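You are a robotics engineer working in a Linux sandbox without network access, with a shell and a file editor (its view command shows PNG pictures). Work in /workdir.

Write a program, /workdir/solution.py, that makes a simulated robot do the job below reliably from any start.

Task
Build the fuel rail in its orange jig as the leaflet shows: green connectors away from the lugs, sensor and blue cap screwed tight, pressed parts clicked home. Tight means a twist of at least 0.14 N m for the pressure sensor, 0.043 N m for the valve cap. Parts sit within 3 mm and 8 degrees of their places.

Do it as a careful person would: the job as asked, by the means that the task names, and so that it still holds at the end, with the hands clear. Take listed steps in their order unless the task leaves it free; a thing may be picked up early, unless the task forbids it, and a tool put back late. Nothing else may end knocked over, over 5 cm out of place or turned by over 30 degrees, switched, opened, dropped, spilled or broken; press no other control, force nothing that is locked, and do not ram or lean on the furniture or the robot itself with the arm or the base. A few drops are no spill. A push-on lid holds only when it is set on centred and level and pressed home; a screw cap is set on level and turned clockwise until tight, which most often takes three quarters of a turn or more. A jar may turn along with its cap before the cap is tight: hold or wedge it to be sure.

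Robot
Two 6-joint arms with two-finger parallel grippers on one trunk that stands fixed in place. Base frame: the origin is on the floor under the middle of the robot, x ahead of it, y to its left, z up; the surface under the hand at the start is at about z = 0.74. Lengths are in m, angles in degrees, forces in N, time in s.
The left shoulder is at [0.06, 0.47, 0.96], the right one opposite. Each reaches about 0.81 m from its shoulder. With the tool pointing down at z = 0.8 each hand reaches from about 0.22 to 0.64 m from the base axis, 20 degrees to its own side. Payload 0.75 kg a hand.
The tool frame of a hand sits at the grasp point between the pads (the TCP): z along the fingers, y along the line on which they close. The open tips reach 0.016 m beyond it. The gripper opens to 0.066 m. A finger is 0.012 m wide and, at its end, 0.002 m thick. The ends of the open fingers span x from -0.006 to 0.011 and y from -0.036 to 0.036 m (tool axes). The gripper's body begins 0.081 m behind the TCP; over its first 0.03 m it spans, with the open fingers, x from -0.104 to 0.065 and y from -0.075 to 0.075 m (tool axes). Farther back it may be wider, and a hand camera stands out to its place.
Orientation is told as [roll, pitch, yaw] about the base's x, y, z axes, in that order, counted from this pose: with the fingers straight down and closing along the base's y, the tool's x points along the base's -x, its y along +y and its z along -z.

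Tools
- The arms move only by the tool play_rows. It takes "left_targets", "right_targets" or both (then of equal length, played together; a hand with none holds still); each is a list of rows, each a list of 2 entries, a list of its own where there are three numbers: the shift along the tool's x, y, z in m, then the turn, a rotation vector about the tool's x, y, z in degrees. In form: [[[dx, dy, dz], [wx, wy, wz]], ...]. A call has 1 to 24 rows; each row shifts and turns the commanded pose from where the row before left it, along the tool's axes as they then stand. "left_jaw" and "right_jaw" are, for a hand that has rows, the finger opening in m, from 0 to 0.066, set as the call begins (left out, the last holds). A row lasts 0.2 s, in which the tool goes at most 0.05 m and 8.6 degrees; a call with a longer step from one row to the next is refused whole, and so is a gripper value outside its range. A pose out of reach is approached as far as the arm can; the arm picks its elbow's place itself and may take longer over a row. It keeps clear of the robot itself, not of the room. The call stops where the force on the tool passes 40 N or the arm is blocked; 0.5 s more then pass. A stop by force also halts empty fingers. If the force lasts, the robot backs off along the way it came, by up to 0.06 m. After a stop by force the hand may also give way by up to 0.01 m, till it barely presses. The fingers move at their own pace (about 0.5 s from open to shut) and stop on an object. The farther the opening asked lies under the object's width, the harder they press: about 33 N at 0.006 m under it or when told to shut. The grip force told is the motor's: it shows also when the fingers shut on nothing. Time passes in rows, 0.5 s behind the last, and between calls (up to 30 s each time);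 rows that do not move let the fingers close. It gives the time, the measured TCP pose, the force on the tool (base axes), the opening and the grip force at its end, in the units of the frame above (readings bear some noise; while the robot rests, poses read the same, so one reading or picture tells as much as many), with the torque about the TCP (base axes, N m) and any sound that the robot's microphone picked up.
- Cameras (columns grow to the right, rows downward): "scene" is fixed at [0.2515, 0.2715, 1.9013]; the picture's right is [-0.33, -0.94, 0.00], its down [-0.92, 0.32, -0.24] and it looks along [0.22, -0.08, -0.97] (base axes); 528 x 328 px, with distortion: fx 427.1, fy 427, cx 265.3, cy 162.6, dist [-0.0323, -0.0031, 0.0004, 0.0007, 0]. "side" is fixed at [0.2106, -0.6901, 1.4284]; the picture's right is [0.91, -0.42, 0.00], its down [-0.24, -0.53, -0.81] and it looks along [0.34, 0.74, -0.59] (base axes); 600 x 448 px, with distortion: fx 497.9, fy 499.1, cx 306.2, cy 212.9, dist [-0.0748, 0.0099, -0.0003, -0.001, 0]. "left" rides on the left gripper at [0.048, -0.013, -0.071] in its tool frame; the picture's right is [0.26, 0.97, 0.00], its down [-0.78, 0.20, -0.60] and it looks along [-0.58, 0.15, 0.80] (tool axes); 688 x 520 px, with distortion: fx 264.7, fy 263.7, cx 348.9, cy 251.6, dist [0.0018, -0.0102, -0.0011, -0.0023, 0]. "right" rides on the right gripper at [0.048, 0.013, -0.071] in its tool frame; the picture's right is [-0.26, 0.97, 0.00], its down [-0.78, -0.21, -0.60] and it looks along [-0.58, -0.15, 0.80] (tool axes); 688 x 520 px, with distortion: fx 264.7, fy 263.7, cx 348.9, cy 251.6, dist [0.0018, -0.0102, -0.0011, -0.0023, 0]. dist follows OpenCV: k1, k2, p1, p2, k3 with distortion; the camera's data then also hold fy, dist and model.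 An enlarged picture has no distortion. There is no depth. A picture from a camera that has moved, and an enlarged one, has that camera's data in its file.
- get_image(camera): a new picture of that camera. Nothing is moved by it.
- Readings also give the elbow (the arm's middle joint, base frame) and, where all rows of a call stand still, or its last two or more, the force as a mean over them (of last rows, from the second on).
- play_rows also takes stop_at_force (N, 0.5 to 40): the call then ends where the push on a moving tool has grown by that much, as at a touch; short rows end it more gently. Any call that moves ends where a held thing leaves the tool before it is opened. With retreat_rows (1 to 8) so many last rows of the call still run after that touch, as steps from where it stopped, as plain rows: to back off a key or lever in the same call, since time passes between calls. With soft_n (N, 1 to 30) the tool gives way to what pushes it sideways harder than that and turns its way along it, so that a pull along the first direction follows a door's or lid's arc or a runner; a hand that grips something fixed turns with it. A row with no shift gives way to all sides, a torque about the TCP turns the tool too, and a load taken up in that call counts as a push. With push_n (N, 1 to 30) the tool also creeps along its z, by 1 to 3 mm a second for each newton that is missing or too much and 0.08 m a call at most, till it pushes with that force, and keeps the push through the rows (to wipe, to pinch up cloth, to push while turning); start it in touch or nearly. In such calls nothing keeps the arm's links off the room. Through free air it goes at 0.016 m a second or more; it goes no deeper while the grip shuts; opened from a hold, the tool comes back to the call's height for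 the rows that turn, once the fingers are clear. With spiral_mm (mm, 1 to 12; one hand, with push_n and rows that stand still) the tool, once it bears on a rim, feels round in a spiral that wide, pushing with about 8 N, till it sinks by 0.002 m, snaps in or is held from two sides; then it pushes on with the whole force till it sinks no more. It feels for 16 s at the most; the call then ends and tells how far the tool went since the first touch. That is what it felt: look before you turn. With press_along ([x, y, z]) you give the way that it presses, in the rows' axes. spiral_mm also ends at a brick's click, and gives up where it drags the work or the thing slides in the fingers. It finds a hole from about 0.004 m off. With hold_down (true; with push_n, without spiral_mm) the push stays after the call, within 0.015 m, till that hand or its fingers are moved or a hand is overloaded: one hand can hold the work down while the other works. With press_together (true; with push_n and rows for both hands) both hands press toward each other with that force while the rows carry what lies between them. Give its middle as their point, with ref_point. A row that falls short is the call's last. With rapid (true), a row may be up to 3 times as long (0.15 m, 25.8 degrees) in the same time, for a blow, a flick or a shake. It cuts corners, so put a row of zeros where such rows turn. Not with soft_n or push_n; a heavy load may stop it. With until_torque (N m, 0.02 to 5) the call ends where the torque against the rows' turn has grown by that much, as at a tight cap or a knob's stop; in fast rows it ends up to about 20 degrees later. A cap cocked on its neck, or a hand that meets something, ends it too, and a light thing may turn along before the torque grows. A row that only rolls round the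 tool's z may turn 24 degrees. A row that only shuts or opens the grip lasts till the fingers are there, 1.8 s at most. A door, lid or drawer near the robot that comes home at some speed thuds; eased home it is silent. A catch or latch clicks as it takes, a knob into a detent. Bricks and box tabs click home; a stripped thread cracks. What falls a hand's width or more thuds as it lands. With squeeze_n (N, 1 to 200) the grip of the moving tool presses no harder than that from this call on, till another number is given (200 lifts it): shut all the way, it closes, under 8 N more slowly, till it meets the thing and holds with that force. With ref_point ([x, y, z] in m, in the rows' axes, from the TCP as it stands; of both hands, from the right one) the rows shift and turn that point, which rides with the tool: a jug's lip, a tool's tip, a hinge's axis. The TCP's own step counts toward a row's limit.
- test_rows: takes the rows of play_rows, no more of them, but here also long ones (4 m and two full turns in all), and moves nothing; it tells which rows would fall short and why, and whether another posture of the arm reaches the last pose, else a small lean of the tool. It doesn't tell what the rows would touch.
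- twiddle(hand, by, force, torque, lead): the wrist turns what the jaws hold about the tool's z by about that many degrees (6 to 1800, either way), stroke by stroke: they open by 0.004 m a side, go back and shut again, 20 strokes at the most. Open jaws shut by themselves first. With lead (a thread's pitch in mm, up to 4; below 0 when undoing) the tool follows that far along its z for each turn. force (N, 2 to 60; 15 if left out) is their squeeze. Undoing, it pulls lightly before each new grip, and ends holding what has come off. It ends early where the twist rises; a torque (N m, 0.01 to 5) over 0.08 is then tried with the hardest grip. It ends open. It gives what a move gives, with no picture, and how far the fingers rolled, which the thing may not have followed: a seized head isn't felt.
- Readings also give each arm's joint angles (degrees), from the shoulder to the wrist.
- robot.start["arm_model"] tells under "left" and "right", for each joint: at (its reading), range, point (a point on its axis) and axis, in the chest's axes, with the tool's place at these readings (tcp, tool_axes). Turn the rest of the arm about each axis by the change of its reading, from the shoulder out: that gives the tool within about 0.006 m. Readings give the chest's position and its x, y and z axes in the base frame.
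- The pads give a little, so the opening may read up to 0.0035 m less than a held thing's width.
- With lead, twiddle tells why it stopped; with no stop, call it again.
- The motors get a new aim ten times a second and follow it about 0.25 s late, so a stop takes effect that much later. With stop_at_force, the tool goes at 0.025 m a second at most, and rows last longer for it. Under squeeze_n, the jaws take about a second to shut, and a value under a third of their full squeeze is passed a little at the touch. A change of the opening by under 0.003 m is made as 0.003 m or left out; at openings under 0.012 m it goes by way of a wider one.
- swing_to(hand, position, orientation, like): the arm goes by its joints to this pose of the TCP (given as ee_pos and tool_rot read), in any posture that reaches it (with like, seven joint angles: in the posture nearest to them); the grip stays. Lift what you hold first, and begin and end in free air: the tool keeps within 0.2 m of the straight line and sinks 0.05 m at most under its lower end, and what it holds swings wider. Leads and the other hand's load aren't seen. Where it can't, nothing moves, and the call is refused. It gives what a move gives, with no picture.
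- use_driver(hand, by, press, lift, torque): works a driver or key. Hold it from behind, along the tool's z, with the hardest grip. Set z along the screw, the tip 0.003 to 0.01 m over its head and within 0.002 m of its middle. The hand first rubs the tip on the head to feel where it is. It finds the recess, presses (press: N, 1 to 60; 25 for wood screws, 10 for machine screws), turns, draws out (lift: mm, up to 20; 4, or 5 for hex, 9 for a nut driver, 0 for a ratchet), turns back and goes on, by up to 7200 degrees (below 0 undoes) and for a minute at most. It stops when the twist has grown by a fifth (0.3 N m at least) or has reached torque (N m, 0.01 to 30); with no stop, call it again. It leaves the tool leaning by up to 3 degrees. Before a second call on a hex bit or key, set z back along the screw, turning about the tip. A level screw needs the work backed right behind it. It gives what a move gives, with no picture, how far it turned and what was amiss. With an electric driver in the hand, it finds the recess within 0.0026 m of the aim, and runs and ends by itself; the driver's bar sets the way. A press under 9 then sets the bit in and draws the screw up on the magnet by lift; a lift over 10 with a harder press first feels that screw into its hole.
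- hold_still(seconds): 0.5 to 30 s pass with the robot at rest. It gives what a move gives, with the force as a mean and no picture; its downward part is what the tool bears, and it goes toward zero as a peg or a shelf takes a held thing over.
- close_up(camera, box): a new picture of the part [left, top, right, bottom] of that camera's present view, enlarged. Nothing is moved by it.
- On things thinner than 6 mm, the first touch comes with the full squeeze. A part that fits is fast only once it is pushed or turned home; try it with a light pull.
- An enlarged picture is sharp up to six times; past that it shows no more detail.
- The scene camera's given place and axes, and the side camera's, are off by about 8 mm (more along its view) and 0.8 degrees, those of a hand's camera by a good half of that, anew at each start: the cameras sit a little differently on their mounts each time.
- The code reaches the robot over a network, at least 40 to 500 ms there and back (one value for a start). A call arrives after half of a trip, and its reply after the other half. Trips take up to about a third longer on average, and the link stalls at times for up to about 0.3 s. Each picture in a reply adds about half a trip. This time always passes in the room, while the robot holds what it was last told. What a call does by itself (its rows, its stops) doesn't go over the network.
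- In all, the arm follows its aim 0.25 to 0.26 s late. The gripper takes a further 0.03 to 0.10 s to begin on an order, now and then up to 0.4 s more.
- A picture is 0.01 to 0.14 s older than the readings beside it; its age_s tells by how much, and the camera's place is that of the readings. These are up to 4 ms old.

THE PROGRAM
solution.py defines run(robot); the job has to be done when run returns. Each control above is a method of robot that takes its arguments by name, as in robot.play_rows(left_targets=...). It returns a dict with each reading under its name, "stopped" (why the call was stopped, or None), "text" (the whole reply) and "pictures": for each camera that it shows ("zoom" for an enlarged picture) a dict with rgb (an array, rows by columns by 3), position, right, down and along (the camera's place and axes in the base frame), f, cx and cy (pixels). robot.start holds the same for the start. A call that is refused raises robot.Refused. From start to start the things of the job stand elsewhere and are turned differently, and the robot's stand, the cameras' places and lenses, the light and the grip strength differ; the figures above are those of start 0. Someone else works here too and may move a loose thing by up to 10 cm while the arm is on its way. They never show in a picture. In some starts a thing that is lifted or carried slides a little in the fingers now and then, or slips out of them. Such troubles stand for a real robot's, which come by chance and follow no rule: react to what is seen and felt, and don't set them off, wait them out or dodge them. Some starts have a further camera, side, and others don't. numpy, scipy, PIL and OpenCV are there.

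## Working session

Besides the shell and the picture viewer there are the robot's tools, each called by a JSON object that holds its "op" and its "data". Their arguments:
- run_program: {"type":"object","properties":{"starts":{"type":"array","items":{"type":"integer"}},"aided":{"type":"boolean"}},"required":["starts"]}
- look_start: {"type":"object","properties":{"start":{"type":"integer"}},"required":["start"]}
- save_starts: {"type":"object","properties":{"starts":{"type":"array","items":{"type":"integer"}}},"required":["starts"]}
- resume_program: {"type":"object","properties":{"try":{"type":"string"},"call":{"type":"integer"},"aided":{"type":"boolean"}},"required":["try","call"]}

Start 0 reads:
clock: 0.0
left_ee_pos: [0.3855, 0.3096, 1.05]
left_tool_rot: [0.2, 0.6, 0.0]
left_wrist_force: [-0.1, -0.8, -1.2]
left_torque: [0.01, -0.04, 0.02]
left_grip_width: 0.0659
left_finger_force: 0.1
left_joint angles: [26.2, 1.1, 0.0, 90.6, 0.1, 88.9, 26.1]
left_elbow: [0.118, 0.4408, 1.259]
right_ee_pos: [0.2895, -0.0153, 1.0396]
right_tool_rot: [-0.8, 0.4, 0.1]
right_wrist_force: [-0.1, -0.6, -1.0]
right_torque: [0.07, 0.01, 0.01]
right_grip_width: 0.0659
right_finger_force: 0.0
right_joint angles: [63.2, 34.7, 0.0, 42.5, 0.0, 103.7, 63.1]
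right_elbow: [0.159, -0.274, 1.173]
chest position: [0.0, -0.0001, 0.9599]
chest axes: [[1.0, 0.0004, 0.0], [-0.0004, 1.0, 0.0], [0.0, 0.0, 1.0]]
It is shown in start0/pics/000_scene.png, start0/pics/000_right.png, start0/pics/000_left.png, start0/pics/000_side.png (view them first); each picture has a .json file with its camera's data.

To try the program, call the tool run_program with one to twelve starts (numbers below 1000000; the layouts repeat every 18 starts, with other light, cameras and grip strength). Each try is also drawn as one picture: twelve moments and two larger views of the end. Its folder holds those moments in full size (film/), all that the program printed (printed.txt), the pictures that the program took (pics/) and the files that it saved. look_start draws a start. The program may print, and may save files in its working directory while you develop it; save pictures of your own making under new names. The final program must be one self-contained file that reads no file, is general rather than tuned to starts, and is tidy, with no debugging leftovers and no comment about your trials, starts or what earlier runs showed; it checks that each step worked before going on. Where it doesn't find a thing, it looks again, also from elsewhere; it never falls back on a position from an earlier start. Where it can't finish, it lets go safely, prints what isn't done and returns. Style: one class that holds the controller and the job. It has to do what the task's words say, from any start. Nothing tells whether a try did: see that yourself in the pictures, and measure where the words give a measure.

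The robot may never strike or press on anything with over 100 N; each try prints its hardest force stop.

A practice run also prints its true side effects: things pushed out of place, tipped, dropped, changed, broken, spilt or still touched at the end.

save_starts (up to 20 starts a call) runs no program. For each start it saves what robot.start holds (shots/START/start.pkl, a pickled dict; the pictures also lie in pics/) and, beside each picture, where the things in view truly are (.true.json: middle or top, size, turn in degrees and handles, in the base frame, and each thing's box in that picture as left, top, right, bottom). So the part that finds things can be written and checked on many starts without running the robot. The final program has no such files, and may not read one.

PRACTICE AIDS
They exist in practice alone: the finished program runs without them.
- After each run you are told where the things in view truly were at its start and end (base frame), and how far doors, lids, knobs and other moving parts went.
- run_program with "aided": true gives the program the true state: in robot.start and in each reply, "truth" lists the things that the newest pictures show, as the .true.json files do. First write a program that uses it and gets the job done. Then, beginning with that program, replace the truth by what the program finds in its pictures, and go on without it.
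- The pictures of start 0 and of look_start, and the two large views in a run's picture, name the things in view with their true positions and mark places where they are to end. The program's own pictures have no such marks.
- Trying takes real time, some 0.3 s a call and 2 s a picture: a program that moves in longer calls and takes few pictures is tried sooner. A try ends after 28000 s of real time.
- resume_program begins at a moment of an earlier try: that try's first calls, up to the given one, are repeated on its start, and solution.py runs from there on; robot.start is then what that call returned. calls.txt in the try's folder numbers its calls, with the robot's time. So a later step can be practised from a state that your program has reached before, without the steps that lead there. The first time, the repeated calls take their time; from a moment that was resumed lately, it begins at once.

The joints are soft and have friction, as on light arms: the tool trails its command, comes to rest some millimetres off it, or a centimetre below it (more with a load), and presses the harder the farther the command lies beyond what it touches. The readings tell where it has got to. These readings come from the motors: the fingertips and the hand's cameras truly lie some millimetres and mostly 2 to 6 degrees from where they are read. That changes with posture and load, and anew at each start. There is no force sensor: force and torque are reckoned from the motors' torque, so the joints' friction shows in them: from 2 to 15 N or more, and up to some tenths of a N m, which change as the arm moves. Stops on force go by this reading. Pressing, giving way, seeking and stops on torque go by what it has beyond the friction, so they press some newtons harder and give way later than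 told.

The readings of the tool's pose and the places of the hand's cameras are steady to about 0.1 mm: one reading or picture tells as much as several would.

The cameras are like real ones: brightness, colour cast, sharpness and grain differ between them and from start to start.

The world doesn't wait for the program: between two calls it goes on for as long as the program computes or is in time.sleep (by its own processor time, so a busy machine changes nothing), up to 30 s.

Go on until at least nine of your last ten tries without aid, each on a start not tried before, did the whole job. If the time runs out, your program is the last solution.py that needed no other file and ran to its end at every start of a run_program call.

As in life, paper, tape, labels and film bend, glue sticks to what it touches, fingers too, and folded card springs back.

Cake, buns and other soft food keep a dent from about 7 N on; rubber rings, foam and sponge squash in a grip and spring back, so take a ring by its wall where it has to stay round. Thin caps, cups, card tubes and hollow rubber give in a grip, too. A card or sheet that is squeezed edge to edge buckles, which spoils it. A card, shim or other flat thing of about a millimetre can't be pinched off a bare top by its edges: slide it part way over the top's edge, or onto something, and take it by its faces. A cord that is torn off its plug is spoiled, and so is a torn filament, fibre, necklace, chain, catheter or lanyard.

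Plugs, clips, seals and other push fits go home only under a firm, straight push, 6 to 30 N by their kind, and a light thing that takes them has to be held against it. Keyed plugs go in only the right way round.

```bash
cd /workdir; ls -laR . | head -60; nproc; free -g; python3 -c "import numpy, scipy, cv2, PIL; print(numpy.__version__, scipy.__version__, cv2.__version__, PIL.__version__)"; python3 --version; pip list 2>/dev/null
```

```text
.:
total 16
drwxr-xr-x  4 agent agent 4096 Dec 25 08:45 .
drwxr-xr-x 22 root  root  4096 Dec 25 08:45 ..
drwxr-xr-x  2 agent agent 4096 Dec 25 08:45 pics
drwxr-xr-x  3 agent agent 4096 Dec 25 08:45 start0

./pics:
total 8
drwxr-xr-x 2 agent agent 4096 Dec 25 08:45 .
drwxr-xr-x 4 agent agent 4096 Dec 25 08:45 ..

./start0:
total 12
drwxr-xr-x 3 agent agent 4096 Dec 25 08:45 .
drwxr-xr-x 4 agent agent 4096 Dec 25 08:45 ..
drwxr-xr-x 2 agent agent 4096 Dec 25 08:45 pics

./start0/pics:
total 1556
drwxr-xr-x 2 agent agent   4096 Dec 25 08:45 .
drwxr-xr-x 3 agent agent   4096 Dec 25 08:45 ..
-rw-r--r-- 1 agent agent    274 Jan  1  1970 000_left.json
-rw-r--r-- 1 agent agent 515873 Jan  1  1970 000_left.png
-rw-r--r-- 1 agent agent    279 Jan  1  1970 000_right.json
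-rw-r--r-- 1 agent agent 407625 Jan  1  1970 000_right.png
-rw-r--r-- 1 agent agent    277 Jan  1  1970 000_scene.json
-rw-r--r-- 1 agent agent 248445 Jan  1  1970 000_scene.png
-rw-r--r-- 1 agent agent    278 Jan  1  1970 000_side.json
-rw-r--r-- 1 agent agent 390541 Jan  1  1970 000_side.png
2
               total        used        free      shared  buff/cache   available
Mem:               3           0           3           0           0           3
Swap:              0           0           0
2.3.5 1.16.1 4.12.0 12.3.0
Python 3.13.15
```

View /workdir/start0/pics/000_scene.png

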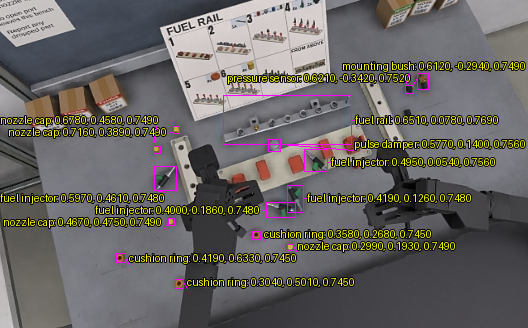

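View /workdir/start0/pics/000_right.png

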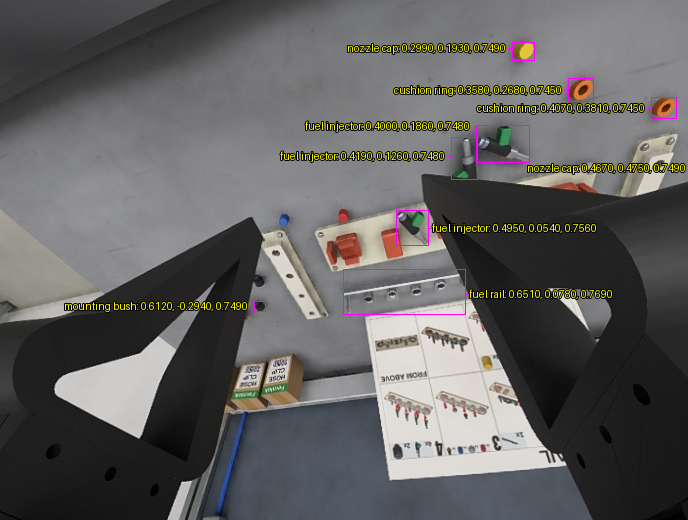

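View /workdir/start0/pics/000_left.png

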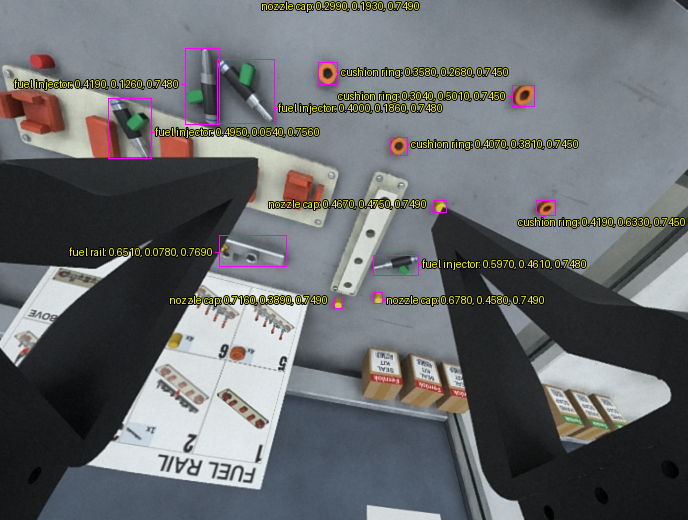

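View /workdir/start0/pics/000_side.png

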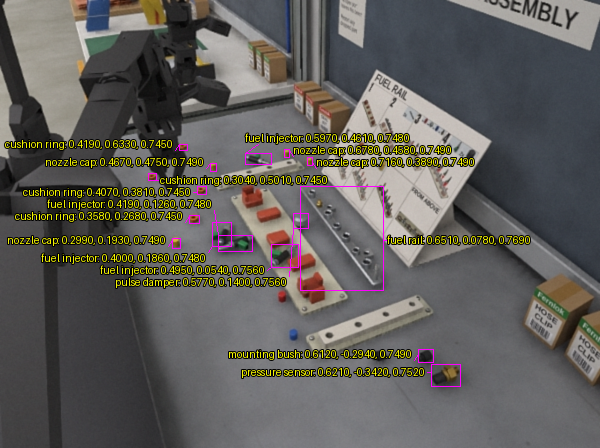

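{"op": "save_starts", "data": {"starts": [0,1,2,3,4,5,6,7,8,9,10,11,12,13,14,15,16,17]}}

```text
shots/0: start.pkl, pics/000_scene.true.json, pics/000_right.true.json, pics/000_left.true.json, pics/000_side.true.json
shots/1: start.pkl, pics/000_scene.true.json, pics/000_right.true.json, pics/000_left.true.json, pics/000_side.true.json
shots/2: start.pkl, pics/000_scene.true.json, pics/000_right.true.json, pics/000_left.true.json, pics/000_side.true.json
shots/3: start.pkl, pics/000_scene.true.json, pics/000_right.true.json, pics/000_left.true.json, pics/000_side.true.json
shots/4: start.pkl, pics/000_scene.true.json, pics/000_right.true.json, pics/000_left.true.json, pics/000_side.true.json
shots/5: start.pkl, pics/000_scene.true.json, pics/000_right.true.json, pics/000_left.true.json, pics/000_side.true.json
shots/6: start.pkl, pics/000_scene.true.json, pics/000_right.true.json, pics/000_left.true.json, pics/000_side.true.json
shots/7: start.pkl, pics/000_scene.true.json, pics/000_right.true.json, pics/000_left.true.json, pics/000_side.true.json
shots/8: start.pkl, pics/000_scene.true.json, pics/000_right.true.json, pics/000_left.true.json, pics/000_side.true.json
shots/9: start.pkl, pics/000_scene.true.json, pics/000_right.true.json, pics/000_left.true.json, pics/000_side.true.json
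shots/10: start.pkl, pics/000_scene.true.json, pics/000_right.true.json, pics/000_left.true.json, pics/000_side.true.json
shots/11: start.pkl, pics/000_scene.true.json, pics/000_right.true.json, pics/000_left.true.json, pics/000_side.true.json
shots/12: start.pkl, pics/000_scene.true.json, pics/000_right.true.json, pics/000_left.true.json, pics/000_side.true.json
shots/13: start.pkl, pics/000_scene.true.json, pics/000_right.true.json, pics/000_left.true.json, pics/000_side.true.json
shots/14: start.pkl, pics/000_scene.true.json, pics/000_right.true.json, pics/000_left.true.json, pics/000_side.true.json
shots/15: start.pkl, pics/000_scene.true.json, pics/000_right.true.json, pics/000_left.true.json, pics/000_side.true.json
shots/16: start.pkl, pics/000_scene.true.json, pics/000_right.true.json, pics/000_left.true.json, pics/000_side.true.json
shots/17: start.pkl, pics/000_scene.true.json, pics/000_right.true.json, pics/000_left.true.json, pics/000_side.true.json
```

```bash
cd /workdir; cat start0/pics/*.json; cat > solution.py <<'EOF'
import numpy as np
from PIL import Image
def run(robot):
    print(robot.start.keys())
    print({k:v for k,v in robot.start.items() if k!='pictures'})
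    print([m for m in dir(robot) if not m.startswith('_')])
    r=robot.close_up(camera='scene', box=[150,0,350,130])
    print({k:v for k,v in r.items() if k!='pictures'})
    print({k:(v if k!='rgb' else v.shape) for k,v in r['pictures']['zoom'].items()})
    for b in ([160,0,250,70],[240,0,330,60],[170,50,260,125],[250,30,345,105],[210,85,370,165],[210,130,390,215]):
        r=robot.close_up(camera='scene', box=b)
    r=robot.close_up(camera='side', box=[340,60,500,260])
    r=robot.close_up(camera='side', box=[200,160,400,330])
    r=robot.close_up(camera='side', box=[270,280,470,400])
    r=robot.close_up(camera='right', box=[360,300,560,490])
    r=robot.close_up(camera='left', box=[100,290,320,490])
EOF
```

```text
{"position": [0.3384, 0.2962, 1.1216], "right": [-0.2555, 0.9669, 0.0055], "down": [0.7816, 0.2031, 0.5898], "along": [0.569, 0.155, -0.8076], "f": 264.7, "cx": 348.9, "cy": 251.6, "fy": 263.7, "dist": [0.0018, -0.0102, -0.0011, -0.0023, 0], "model": "radial", "age_s": 0.1}{"position": [0.2421, -0.002, 1.1102], "right": [0.2542, 0.967, -0.0158], "down": [0.7803, -0.1954, 0.5941], "along": [0.5714, -0.1634, -0.8042], "f": 264.7, "cx": 348.9, "cy": 251.6, "fy": 263.7, "dist": [0.0018, -0.0102, -0.0011, -0.0023, 0], "model": "radial", "age_s": 0.081}{"position": [0.2515, 0.2715, 1.9013], "right": [-0.3339, -0.9426, 0.0], "down": [-0.9158, 0.3244, -0.2367], "along": [0.2231, -0.079, -0.9716], "f": 427.1, "cx": 265.3, "cy": 162.6, "fy": 427.0, "dist": [-0.0323, -0.0031, 0.0004, 0.0007, 0], "model": "radial", "age_s": 0.075}{"position": [0.2106, -0.6901, 1.4284], "right": [0.9089, -0.4169, 0.0], "down": [-0.2443, -0.5326, -0.8104], "along": [0.3379, 0.7366, -0.5859], "f": 497.9, "cx": 306.2, "cy": 212.9, "fy": 499.1, "dist": [-0.0748, 0.0099, -0.0003, -0.001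, 0], "model": "radial", "age_s": 0.085}
```

{"op": "run_program", "data": {"starts": [0], "aided": true}}

```text
start 0: the program ran to its end; ended at 7 s after 12 calls; force stops 0; side effects: none; picture: runs/002_start0/film.png
truly, at the start (base frame, m): fuel rail middle [0.651, 0.078, 0.769], turned -92.0 degrees; cushion ring middle [0.419, 0.633, 0.745], turned -69.0 degrees; nozzle cap middle [0.299, 0.193, 0.749], turned 174.0 degrees; cushion ring middle [0.304, 0.501, 0.745], turned -59.0 degrees; nozzle cap middle [0.716, 0.389, 0.749], turned -104.0 degrees; cushion ring middle [0.407, 0.381, 0.745], turned 162.0 degrees; nozzle cap middle [0.467, 0.475, 0.749], turned -146.0 degrees; cushion ring middle [0.358, 0.268, 0.745], turned 109.0 degrees; nozzle cap middle [0.678, 0.458, 0.749], turned 116.0 degrees; fuel injector middle [0.4, 0.186, 0.748], turned 147.0 degrees; fuel injector middle [0.495, 0.054, 0.756], turned 116.0 degrees; fuel injector middle [0.597, 0.461, 0.748], turned 35.0 degrees; fuel injector middle [0.419, 0.126, 0.748], turned -84.0 degrees; pressure sensor middle [0.621, -0.342, 0.752], turned -95.0 degrees; pulse damper middle [0.577, 0.14, 0.756], turned -104.0 degrees; mounting bush middle [0.612, -0.294, 0.749], turned -178.0 degrees
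truly, at the end (base frame, m): fuel rail middle [0.651, 0.078, 0.769], turned -92.0 degrees; cushion ring middle [0.419, 0.633, 0.745], turned -69.0 degrees; nozzle cap middle [0.299, 0.193, 0.749], turned 174.0 degrees; cushion ring middle [0.304, 0.501, 0.745], turned -59.0 degrees; nozzle cap middle [0.716, 0.389, 0.749], turned -104.0 degrees; cushion ring middle [0.407, 0.381, 0.745], turned 162.0 degrees; nozzle cap middle [0.467, 0.475, 0.749], turned -146.0 degrees; cushion ring middle [0.358, 0.268, 0.745], turned 109.0 degrees; nozzle cap middle [0.678, 0.458, 0.749], turned 116.0 degrees; fuel injector middle [0.4, 0.186, 0.748], turned 147.0 degrees; fuel injector middle [0.495, 0.054, 0.756], turned 116.0 degrees; fuel injector middle [0.597, 0.461, 0.748], turned 35.0 degrees; fuel injector middle [0.419, 0.126, 0.748], turned -84.0 degrees; pressure sensor middle [0.621, -0.342, 0.752], turned -95.0 degrees; pulse damper middle [0.577, 0.14, 0.756], turned -104.0 degrees; mounting bush middle [0.612, -0.294, 0.749], turned -178.0 degrees
e': [0.38, 0.051, 0.058], 'yaw': -92.0, 'tilt': 0, 'foot_top_z': [0.74, 0.798]}, {'name': 'cushion ring', 'centre': [0.419, 0.633, 0.745], 'size': [0.021, 0.02, 0.01], 'yaw': -69.0, 'tilt': 0, 'foot_top_z': [0.74, 0.75]}, {'name': 'nozzle cap', 'centre': [0.299, 0.193, 0.749], 'size': [0.015, 0.015, 0.018], 'yaw': 174.0, 'tilt': 0, 'foot_top_z': [0.74, 0.758]}, {'name': 'cushion ring', 'centre': [0.304, 0.501, 0.745], 'size': [0.021, 0.02, 0.01], 'yaw': -59.0, 'tilt': 0, 'foot_top_z': [0.74, 0.75]}, {'name': 'nozzle cap', 'centre': [0.716, 0.389, 0.749], 'size': [0.015, 0.015, 0.018], 'yaw': -104.0, 'tilt': 0, 'foot_top_z': [0.74, 0.758]}, {'name': 'cushion ring', 'centre': [0.407, 0.381, 0.745], 'size': [0.021, 0.02,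 0.01], 'yaw': 162.0, 'tilt': 0, 'foot_top_z': [0.74, 0.75]}, {'name': 'nozzle cap', 'centre': [0.467, 0.475, 0.749], 'size': [0.015, 0.015, 0.018], 'yaw': -146.0, 'tilt': 0, 'foot_top_z': [0.74, 0.758]}, {'name': 'cushion ring', 'centre': [0.358, 0.268, 0.745], 'size': [0.021, 0.02, 0.01], 'yaw': 109.0, 'tilt': 0, 'foot_top_z': [0.74, 0.75]}, {'name': 'nozzle cap', 'centre': [0.678, 0.458, 0.749], 'size': [0.015, 0.015, 0.018], 'yaw': 116.0, 'tilt': 0, 'foot_top_z': [0.74, 0.758]}, {'name': 'fuel injector', 'centre': [0.4, 0.186, 0.748], 'size': [0.017, 0.036, 0.078], 'yaw': 147.0, 'tilt': 90, 'foot_top_z': [0.739, 0.757]}, {'name': 'fuel injector', 'centre': [0.495, 0.054, 0.756], 'size': [0.017, 0.036, 0.078], 'yaw': 116.0, 'tilt': 90, 'foot_top_z': [0.747, 0.765]}, {'name': 'fuel injector', 'centre': [0.597, 0.461, 0.748], 'size': [0.017, 0.036, 0.078], 'yaw': 35.0, 'tilt': 90, 'foot_top_z': [0.739, 0.757]}, {'name': 'fuel injector', 'centre': [0.419, 0.126, 0.748], 'size': [0.017, 0.036, 0.078], 'yaw': -84.0, 'tilt': 90, 'foot_top_z': [0.739, 0.757]}, {'name': 'pressure sensor', 'centre': [0.621, -0.342, 0.752], 'size': [0.028, 0.024, 0.045], 'yaw': -95.0, 'tilt': 98, 'foot_top_z': [0.736, 0.767]}, {'name': 'pulse damper', 'centre': [0.577, 0.14, 0.756], 'size': [0.032, 0.032, 0.032], 'yaw': -104.0, 'tilt': 0, 'foot_top_z': [0.74, 0.772]}, {'name': 'mounting bush', 'centre': [0.612, -0.294, 0.749], 'size': [0.018, 0.018, 0.022], 'yaw': -178.0, 'tilt': 90, 'foot_top_z': [0.74, 0.758]}]}
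{'position': array([0.2515, 0.2715, 1.9013]), 'right': array([-0.3339, -0.9426,  0.    ]), 'down': array([-0.9158,  0.3244, -0.2367]), 'along': array([ 0.2231, -0.079 , -0.9716]), 'f': 1068.1, 'cx': 302.9, 'cy': 409.9, 'age_s': 0.092, 'rgb': (328, 528, 3)}
```

```bash
cd /workdir; ls -R runs | head -80; cat runs/002_start0/printed.txt | cut -c1-5000; cat runs/002_start0/calls.txt; cat shots/0/pics/000_scene.true.json
```

```text
runs:
002_start0

runs/002_start0:
calls.txt
film
film.png
pics
printed.txt
solution.py

runs/002_start0/film:
00_0s.png
01_0s.png
02_0s.png
03_5s.png
04_5s.png
05_5s.png
06_5s.png
07_5s.png
08_5s.png
09_7s.png
10_7s.png
11_7s.png

runs/002_start0/pics:
000_left.json
000_left.png
000_right.json
000_right.png
000_scene.json
000_scene.png
000_side.json
000_side.png
001_zoom.json
001_zoom.png
002_zoom.json
002_zoom.png
003_zoom.json
003_zoom.png
004_zoom.json
004_zoom.png
005_zoom.json
005_zoom.png
006_zoom.json
006_zoom.png
007_zoom.json
007_zoom.png
008_zoom.json
008_zoom.png
009_zoom.json
009_zoom.png
010_zoom.json
010_zoom.png
012_zoom.json
012_zoom.png
013_zoom.json
013_zoom.png
dict_keys(['stopped', 'text', 'clock', 'left_ee_pos', 'left_tool_rot', 'left_wrist_force', 'left_torque', 'left_grip_width', 'left_finger_force', 'left_joint angles', 'left_elbow', 'right_ee_pos', 'right_tool_rot', 'right_wrist_force', 'right_torque', 'right_grip_width', 'right_finger_force', 'right_joint angles', 'right_elbow', 'chest position', 'chest axes', 'truth', 'pictures', 'arm_model'])
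{'stopped': None, 'text': 'clock: 0.0\nleft_ee_pos: [0.3855, 0.3096, 1.05]\nleft_tool_rot: [0.2, 0.6, 0.0]\nleft_wrist_force: [-0.1, -0.8, -1.2]\nleft_torque: [0.01, -0.04, 0.02]\nleft_grip_width: 0.0659\nleft_finger_force: 0.1\nleft_joint angles: [26.2, 1.1, 0.0, 90.6, 0.1, 88.9, 26.1]\nleft_elbow: [0.118, 0.4408, 1.259]\nright_ee_pos: [0.2895, -0.0153, 1.0396]\nright_tool_rot: [-0.8, 0.4, 0.1]\nright_wrist_force: [-0.1, -0.6, -1.0]\nright_torque: [0.07, 0.01, 0.01]\nright_grip_width: 0.0659\nright_finger_force: 0.0\nright_joint angles: [63.2, 34.7, 0.0, 42.5, 0.0, 103.7, 63.1]\nright_elbow: [0.159, -0.274, 1.173]\nchest position: [0.0, -0.0001, 0.9599]\nchest axes: [[1.0, 0.0004, 0.0], [-0.0004, 1.0, 0.0], [0.0, 0.0, 1.0]]', 'clock': 0.0, 'left_ee_pos': [0.3855, 0.3096, 1.05], 'left_tool_rot': [0.2, 0.6, 0.0], 'left_wrist_force': [-0.1, -0.8, -1.2], 'left_torque': [0.01, -0.04, 0.02], 'left_grip_width': 0.0659, 'left_finger_force': 0.1, 'left_joint angles': [26.2, 1.1, 0.0, 90.6, 0.1, 88.9, 26.1], 'left_elbow': [0.118, 0.4408, 1.259], 'right_ee_pos': [0.2895, -0.0153, 1.0396], 'right_tool_rot': [-0.8, 0.4, 0.1], 'right_wrist_force': [-0.1, -0.6, -1.0], 'right_torque': [0.07, 0.01, 0.01], 'right_grip_width': 0.0659, 'right_finger_force': 0.0, 'right_joint angles': [63.2, 34.7, 0.0, 42.5, 0.0, 103.7, 63.1], 'right_elbow': [0.159, -0.274, 1.173], 'chest position': [0.0, -0.0001, 0.9599], 'chest axes': [[1.0, 0.0004, 0.0], [-0.0004, 1.0, 0.0], [0.0, 0.0, 1.0]], 'truth': [{'name': 'fuel rail', 'centre': [0.651, 0.078, 0.769], 'size': [0.38, 0.051, 0.058], 'yaw': -92.0, 'tilt': 0, 'foot_top_z': [0.74, 0.798]}, {'name': 'cushion ring', 'centre': [0.419, 0.633, 0.745], 'size': [0.021, 0.02, 0.01], 'yaw': -69.0, 'tilt': 0, 'foot_top_z': [0.74, 0.75]}, {'name': 'nozzle cap', 'centre':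 [0.299, 0.193, 0.749], 'size': [0.015, 0.015, 0.018], 'yaw': 174.0, 'tilt': 0, 'foot_top_z': [0.74, 0.758]}, {'name': 'cushion ring', 'centre': [0.304, 0.501, 0.745], 'size': [0.021, 0.02, 0.01], 'yaw': -59.0, 'tilt': 0, 'foot_top_z': [0.74, 0.75]}, {'name': 'nozzle cap', 'centre': [0.716, 0.389, 0.749], 'size': [0.015, 0.015, 0.018], 'yaw': -104.0, 'tilt': 0, 'foot_top_z': [0.74, 0.758]}, {'name': 'cushion ring', 'centre': [0.407, 0.381, 0.745], 'size': [0.021, 0.02, 0.01], 'yaw': 162.0, 'tilt': 0, 'foot_top_z': [0.74, 0.75]}, {'name': 'nozzle cap', 'centre': [0.467, 0.475, 0.749], 'size': [0.015, 0.015, 0.018], 'yaw': -146.0, 'tilt': 0, 'foot_top_z': [0.74, 0.758]}, {'name': 'cushion ring', 'centre': [0.358, 0.268, 0.745], 'size': [0.021, 0.02, 0.01], 'yaw': 109.0, 'tilt': 0, 'foot_top_z': [0.74, 0.75]}, {'name': 'nozzle cap', 'centre': [0.678, 0.458, 0.749], 'size': [0.015, 0.015, 0.018], 'yaw': 116.0, 'tilt': 0, 'foot_top_z': [0.74, 0.758]}, {'name': 'fuel injector', 'centre': [0.4, 0.186, 0.748], 'size': [0.017, 0.036, 0.078], 'yaw': 147.0, 'tilt': 90, 'foot_top_z': [0.739, 0.757]}, {'name': 'fuel injector', 'centre': [0.495, 0.054, 0.756], 'size': [0.017, 0.036, 0.078], 'yaw': 116.0, 'tilt': 90, 'foot_top_z': [0.747, 0.765]}, {'name': 'fuel injector', 'centre': [0.597, 0.461, 0.748], 'size': [0.017, 0.036, 0.078], 'yaw': 35.0, 'tilt': 90, 'foot_top_z': [0.739, 0.757]}, {'name': 'fuel injector', 'centre': [0.419, 0.126, 0.748], 'size': [0.017, 0.036, 0.078], 'yaw': -84.0, 'tilt': 90, 'foot_top_z': [0.739, 0.757]}, {'name': 'pressure sensor', 'centre': [0.621, -0.342, 0.752], 'size': [0.028, 0.024, 0.045], 'yaw': -95.0, 'tilt': 98, 'foot_top_z': [0.736, 0.767]}, {'name': 'pulse damper', 'centre': [0.577, 0.14, 0.756], 'size': [0.032, 0.032, 0.032], 'yaw': -104.0, 'tilt':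 0, 'foot_top_z': [0.74, 0.772]}, {'name': 'mounting bush', 'centre': [0.612, -0.294, 0.749], 'size': [0.018, 0.018, 0.022], 'yaw': -178.0, 'tilt': 90, 'foot_top_z': [0.74, 0.758]}], 'arm_model': {'left': {'at': [26.21, 1.12, 0.0, 90.64, 0.06, 88.88, 26.1], 'range': [[-175.0, 175.0], [-104.0, 70.0], [0.0, 0.0], [2.0, 178.0], [-175.0, 175.0], [-105.0, 126.0], [-175.0, 175.0]], 'point': [[0.06, 0.47, -0.048], [0.06, 0.47, 0.0], [0.06, 0.47, 0.0], [0.1187, 0.4411, 0.2988], [0.298, 0.3528, 0.2927], [0.3877, 0.3087, 0.2896], [0.3866, 0.3091, 0.1849]], 'axis': [[0.0, 0.0, -1.0], [0.4416, 0.8972, 0.0], [0.0, 0.0, 0.0], [0.4416, 0.8972, 0.0], [-0.8968, 0.4414, 0.0306], [0.4416, 0.8972, -0.0011], [0.0105, -0.004, 0.9999]], 'slides': [False, False, False, False, False, False, False], 'tcp': [0.3857, 0.3095, 0.0899], 'tool_axes': [[-1.0, 0.0011, 0.0097], [0.0011, 1.0, 0.004], [-0.0097, 0.004, -0.9999]]}, 'right': {'at': [63.2, 34.68, 0.0, 42.53, 0.05, 103.69, 63.11], 'range': [[-175.0, 175.0], [-104.0, 70.0], [0.0, 0.0], [2.0, 178.0], [-175.0, 175.0], [-105.0, 126.0], [-175.0, 175.0]], 'point': [[0.06, -0.47, -0.0481], [0.06, -0.47, 0.0], [0.06, -0.47, 0.0], [0.159, -0.2739, 0.2128], [0.247, -0.0998, 0.2571], [0.2909, -0.0128, 0.2792], [0.2901, -0.0142, 0.1745]], 'axis': [[0.0, 0.0, 1.0], [-0.8926, 0.4509, 0.0], [0.0, 0.0, 0.0], [-0.8926, 0.4509, 0.0], [0.4397, 0.8705, 0.2213
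['Refused', 'start']
{'stopped': None, 'text': '2.50 times; it has an f, cx and cy of its own', '2.50 times; it has an f, cx and cy of its own': '', 'truth': [{'name': 'fuel rail', 'centre': [0.651, 0.078, 0.769], 'size': [0.38, 0.051, 0.058], 'yaw': -92.0, 'tilt': 0, 'foot_top_z': [0.74, 0.798]}, {'name': 'cushion ring', 'centre': [0.419, 0.633, 0.745], 'size': [0.021, 0.02, 0.01], 'yaw': -69.0, 'tilt': 0, 'foot_top_z': [0.74, 0.75]}, {'name': 'nozzle cap', 'centre': [0.299, 0.193, 0.749], 'size': [0.015, 0.015, 0.018], 'yaw': 174.0, 'tilt': 0, 'foot_top_z': [0.74, 0.758]}, {'name': 'cushion ring', 'centre': [0.304, 0.501, 0.745], 'size': [0.021, 0.02, 0.01], 'yaw': -59.0, 'tilt': 0, 'foot_top_z': [0.74, 0.75]}, {'name': 'nozzle cap', 'centre': [0.716, 0.389, 0.749], 'size': [0.015, 0.015, 0.018], 'yaw': -104.0, 'tilt': 0, 'foot_top_z': [0.74, 0.758]}, {'name': 'cushion ring', 'centre': [0.407, 0.381, 0.745], 'size': [0.021, 0.02, 0.01], 'yaw': 162.0, 'tilt': 0, 'foot_top_z': [0.74, 0.75]}, {'name': 'nozzle cap', 'centre': [0.467, 0.475, 0.749], 'size': [0.015, 0.015, 0.018], 'yaw': -146.0, 'tilt': 0, 'foot_top_z': [0.74, 0.758]}, {'name': 'cushion ring', 'centre': [0.358, 0.268, 0.745], 'size': [0.021, 0.02, 0.01], 'yaw': 109.0, 'tilt': 0, 'foot_top_z': [0.74, 0.75]}, {'name': 'nozzle cap', 'centre': [0.678, 0.458, 0.749], 'size': [0.015, 0.015, 0.018], 'yaw': 116.0, 'tilt': 0, 'foot_top_z': [0.74, 0.758]}, {'name': 'fuel injector', 'centre': [0.4, 0.186, 0.748], 'size': [0.017, 0.036, 0.078], 'yaw': 147.0, 'tilt': 90, 'foot_top_z': [0.739, 0.757]}, {'name': 'fuel injector', 'centre': [0.495, 0.054, 0.756], 'size': [0.017, 0.036, 0.078], 'yaw': 116.0, 'tilt': 90, 'foot_top_z': [0.747, 0.765]}, {'name': 'fuel injector', 'centre': [0.597, 0.461, 0.748], 'size': [0.017, 0.036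, 0.078], 'yaw': 35.0, 'tilt': 90, 'foot_top_z': [0.739, 0.757]}, {'name': 'fuel injector', 'centre': [0.419, 0.126, 0.748], 'size': [0.017, 0.036, 0.078], 'yaw': -84.0, 'tilt': 90, 'foot_top_z': [0.739, 0.757]}, {'name': 'pressure sensor', 'centre': [0.621, -0.342, 0.752], 'size': [0.028, 0.024, 0.045], 'yaw': -95.0, 'tilt': 98, 'foot_top_z': [0.736, 0.767]}, {'name': 'pulse damper', 'centre': [0.577, 0.14, 0.756], 'size': [0.032, 0.032, 0.032], 'yaw': -104.0, 'tilt': 0, 'foot_top_z': [0.74, 0.772]}, {'name': 'mounting bush', 'centre': [0.612, -0.294, 0.749], 'size': [0.018, 0.018, 0.022], 'yaw': -178.0, 'tilt': 90, 'foot_top_z': [0.74, 0.758]}]}
{'position': array([0.2515, 0.2715, 1.9013]), 'right': array([-0.3339, -0.9426,  0.    ]), 'down': array([-0.9158,  0.3244, -0.2367]), 'along': array([ 0.2231, -0.079 , -0.9716]), 'f': 1068.1, 'cx': 302.9, 'cy': 409.9, 'age_s': 0.092, 'rgb': (328, 528, 3)}
1 0.2 s close_up
2 0.8 s close_up
3 1.4 s close_up
4 2.0 s close_up
5 2.5 s close_up
6 3.1 s close_up
7 3.7 s close_up
8 4.3 s close_up
9 4.9 s close_up
10 5.5 s close_up
11 6.0 s close_up
12 6.6 s close_up
{"time_s": 0.0, "things": [{"name": "fuel rail", "centre": [0.651, 0.078, 0.769], "size": [0.38, 0.051, 0.058], "yaw": -92.0, "tilt": 0, "foot_top_z": [0.74, 0.798], "box": [223, 95, 351, 144]}, {"name": "cushion ring", "centre": [0.419, 0.633, 0.745], "size": [0.021, 0.02, 0.01], "yaw": -69.0, "tilt": 0, "foot_top_z": [0.74, 0.75], "box": [116, 253, 125, 262]}, {"name": "nozzle cap", "centre": [0.299, 0.193, 0.749], "size": [0.015, 0.015, 0.018], "yaw": 174.0, "tilt": 0, "foot_top_z": [0.74, 0.758], "box": [287, 244, 293, 250]}, {"name": "cushion ring", "centre": [0.304, 0.501, 0.745], "size": [0.021, 0.02, 0.01], "yaw": -59.0, "tilt": 0, "foot_top_z": [0.74, 0.75], "box":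 [175, 279, 183, 288]}, {"name": "nozzle cap", "centre": [0.716, 0.389, 0.749], "size": [0.015, 0.015, 0.018], "yaw": -104.0, "tilt": 0, "foot_top_z": [0.74, 0.758], "box": [173, 126, 179, 133]}, {"name": "cushion ring", "centre": [0.407, 0.381, 0.745], "size": [0.021, 0.02, 0.01], "yaw": 162.0, "tilt": 0, "foot_top_z": [0.74, 0.75]}, {"name": "nozzle cap", "centre": [0.467, 0.475, 0.749], "size": [0.015, 0.015, 0.018], "yaw": -146.0, "tilt": 0, "foot_top_z": [0.74, 0.758], "box": [168, 218, 174, 225]}, {"name": "cushion ring", "centre": [0.358, 0.268, 0.745], "size": [0.021, 0.02, 0.01], "yaw": 109.0, "tilt": 0, "foot_top_z": [0.74, 0.75], "box": [252, 231, 260, 239]}, {"name": "nozzle cap", "centre": [0.678, 0.458, 0.749], "size": [0.015, 0.015, 0.018], "yaw": 116.0, "tilt": 0, "foot_top_z": [0.74, 0.758], "box": [153, 146, 160, 153]}, {"name": "fuel injector", "centre": [0.4, 0.186, 0.748], "size": [0.017, 0.036, 0.078], "yaw": 147.0, "tilt": 90, "foot_top_z": [0.739, 0.757], "box": [266, 202, 295, 217]}, {"name": "fuel injector", "centre": [0.495, 0.054, 0.756], "size": [0.017, 0.036, 0.078], "yaw": 116.0, "tilt": 90, "foot_top_z": [0.747, 0.765], "box": [304, 149, 327, 171]}, {"name": "fuel injector", "centre": [0.597, 0.461, 0.748], "size": [0.017, 0.036, 0.078], "yaw": 35.0, "tilt": 90, "foot_top_z": [0.739, 0.757], "box": [154, 166, 176, 190]}, {"name": "fuel injector", "centre": [0.419, 0.126, 0.748], "size": [0.017, 0.036, 0.078], "yaw": -84.0, "tilt": 90, "foot_top_z": [0.739, 0.757], "box": [287, 185, 303, 212]}, {"name": "pressure sensor", "centre": [0.621, -0.342, 0.752], "size": [0.028, 0.024, 0.045], "yaw": -95.0, "tilt": 98, "foot_top_z": [0.736, 0.767], "box": [417, 73, 428, 89]}, {"name": "pulse damper", "centre": [0.577, 0.14, 0.756], "size": [0.032,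 0.032, 0.032], "yaw": -104.0, "tilt": 0, "foot_top_z": [0.74, 0.772], "box": [268, 139, 280, 151]}, {"name": "mounting bush", "centre": [0.612, -0.294, 0.749], "size": [0.018, 0.018, 0.022], "yaw": -178.0, "tilt": 90, "foot_top_z": [0.74, 0.758], "box": [405, 85, 413, 93]}]}
```

View /workdir/runs/002_start0/film.png

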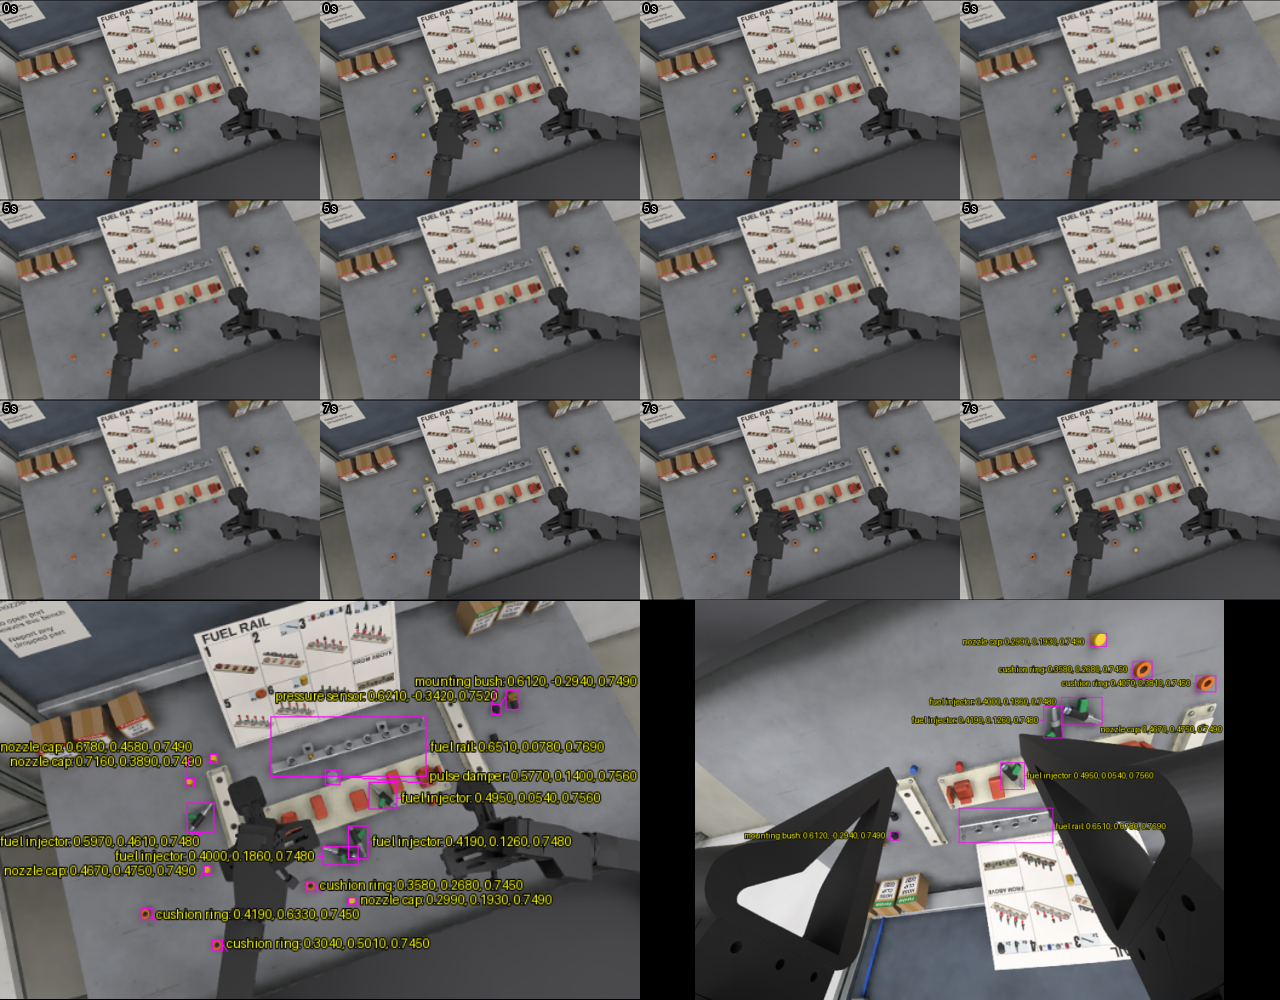

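```bash
cd /workdir; mkdir -p tmp; cat > mont.py <<'EOF'
import sys
from PIL import Image
def mont(files,out,cols=2,scale=1.0):
    ims=[Image.open(f).convert('RGB') for f in files]
    w=max(i.width for i in ims);h=max(i.height for i in ims)
    rows=(len(ims)+cols-1)//cols
    M=Image.new('RGB',(w*cols,h*rows))
    for k,i in enumerate(ims): M.paste(i,((k%cols)*w,(k//cols)*h))
    if scale!=1: M=M.resize((int(M.width*scale),int(M.height*scale)),Image.LANCZOS)
    M.save(out)
if __name__=='__main__':
    mont(sys.argv[4:],sys.argv[1],int(sys.argv[2]),float(sys.argv[3]))
EOF
P=runs/002_start0/pics; python3 mont.py tmp/a.png 2 1 $P/00[2-7]_zoom.png; python3 mont.py tmp/b.png 2 1 $P/00[89]_zoom.png $P/010_zoom.png $P/012_zoom.png
```

```text
(no output)
```

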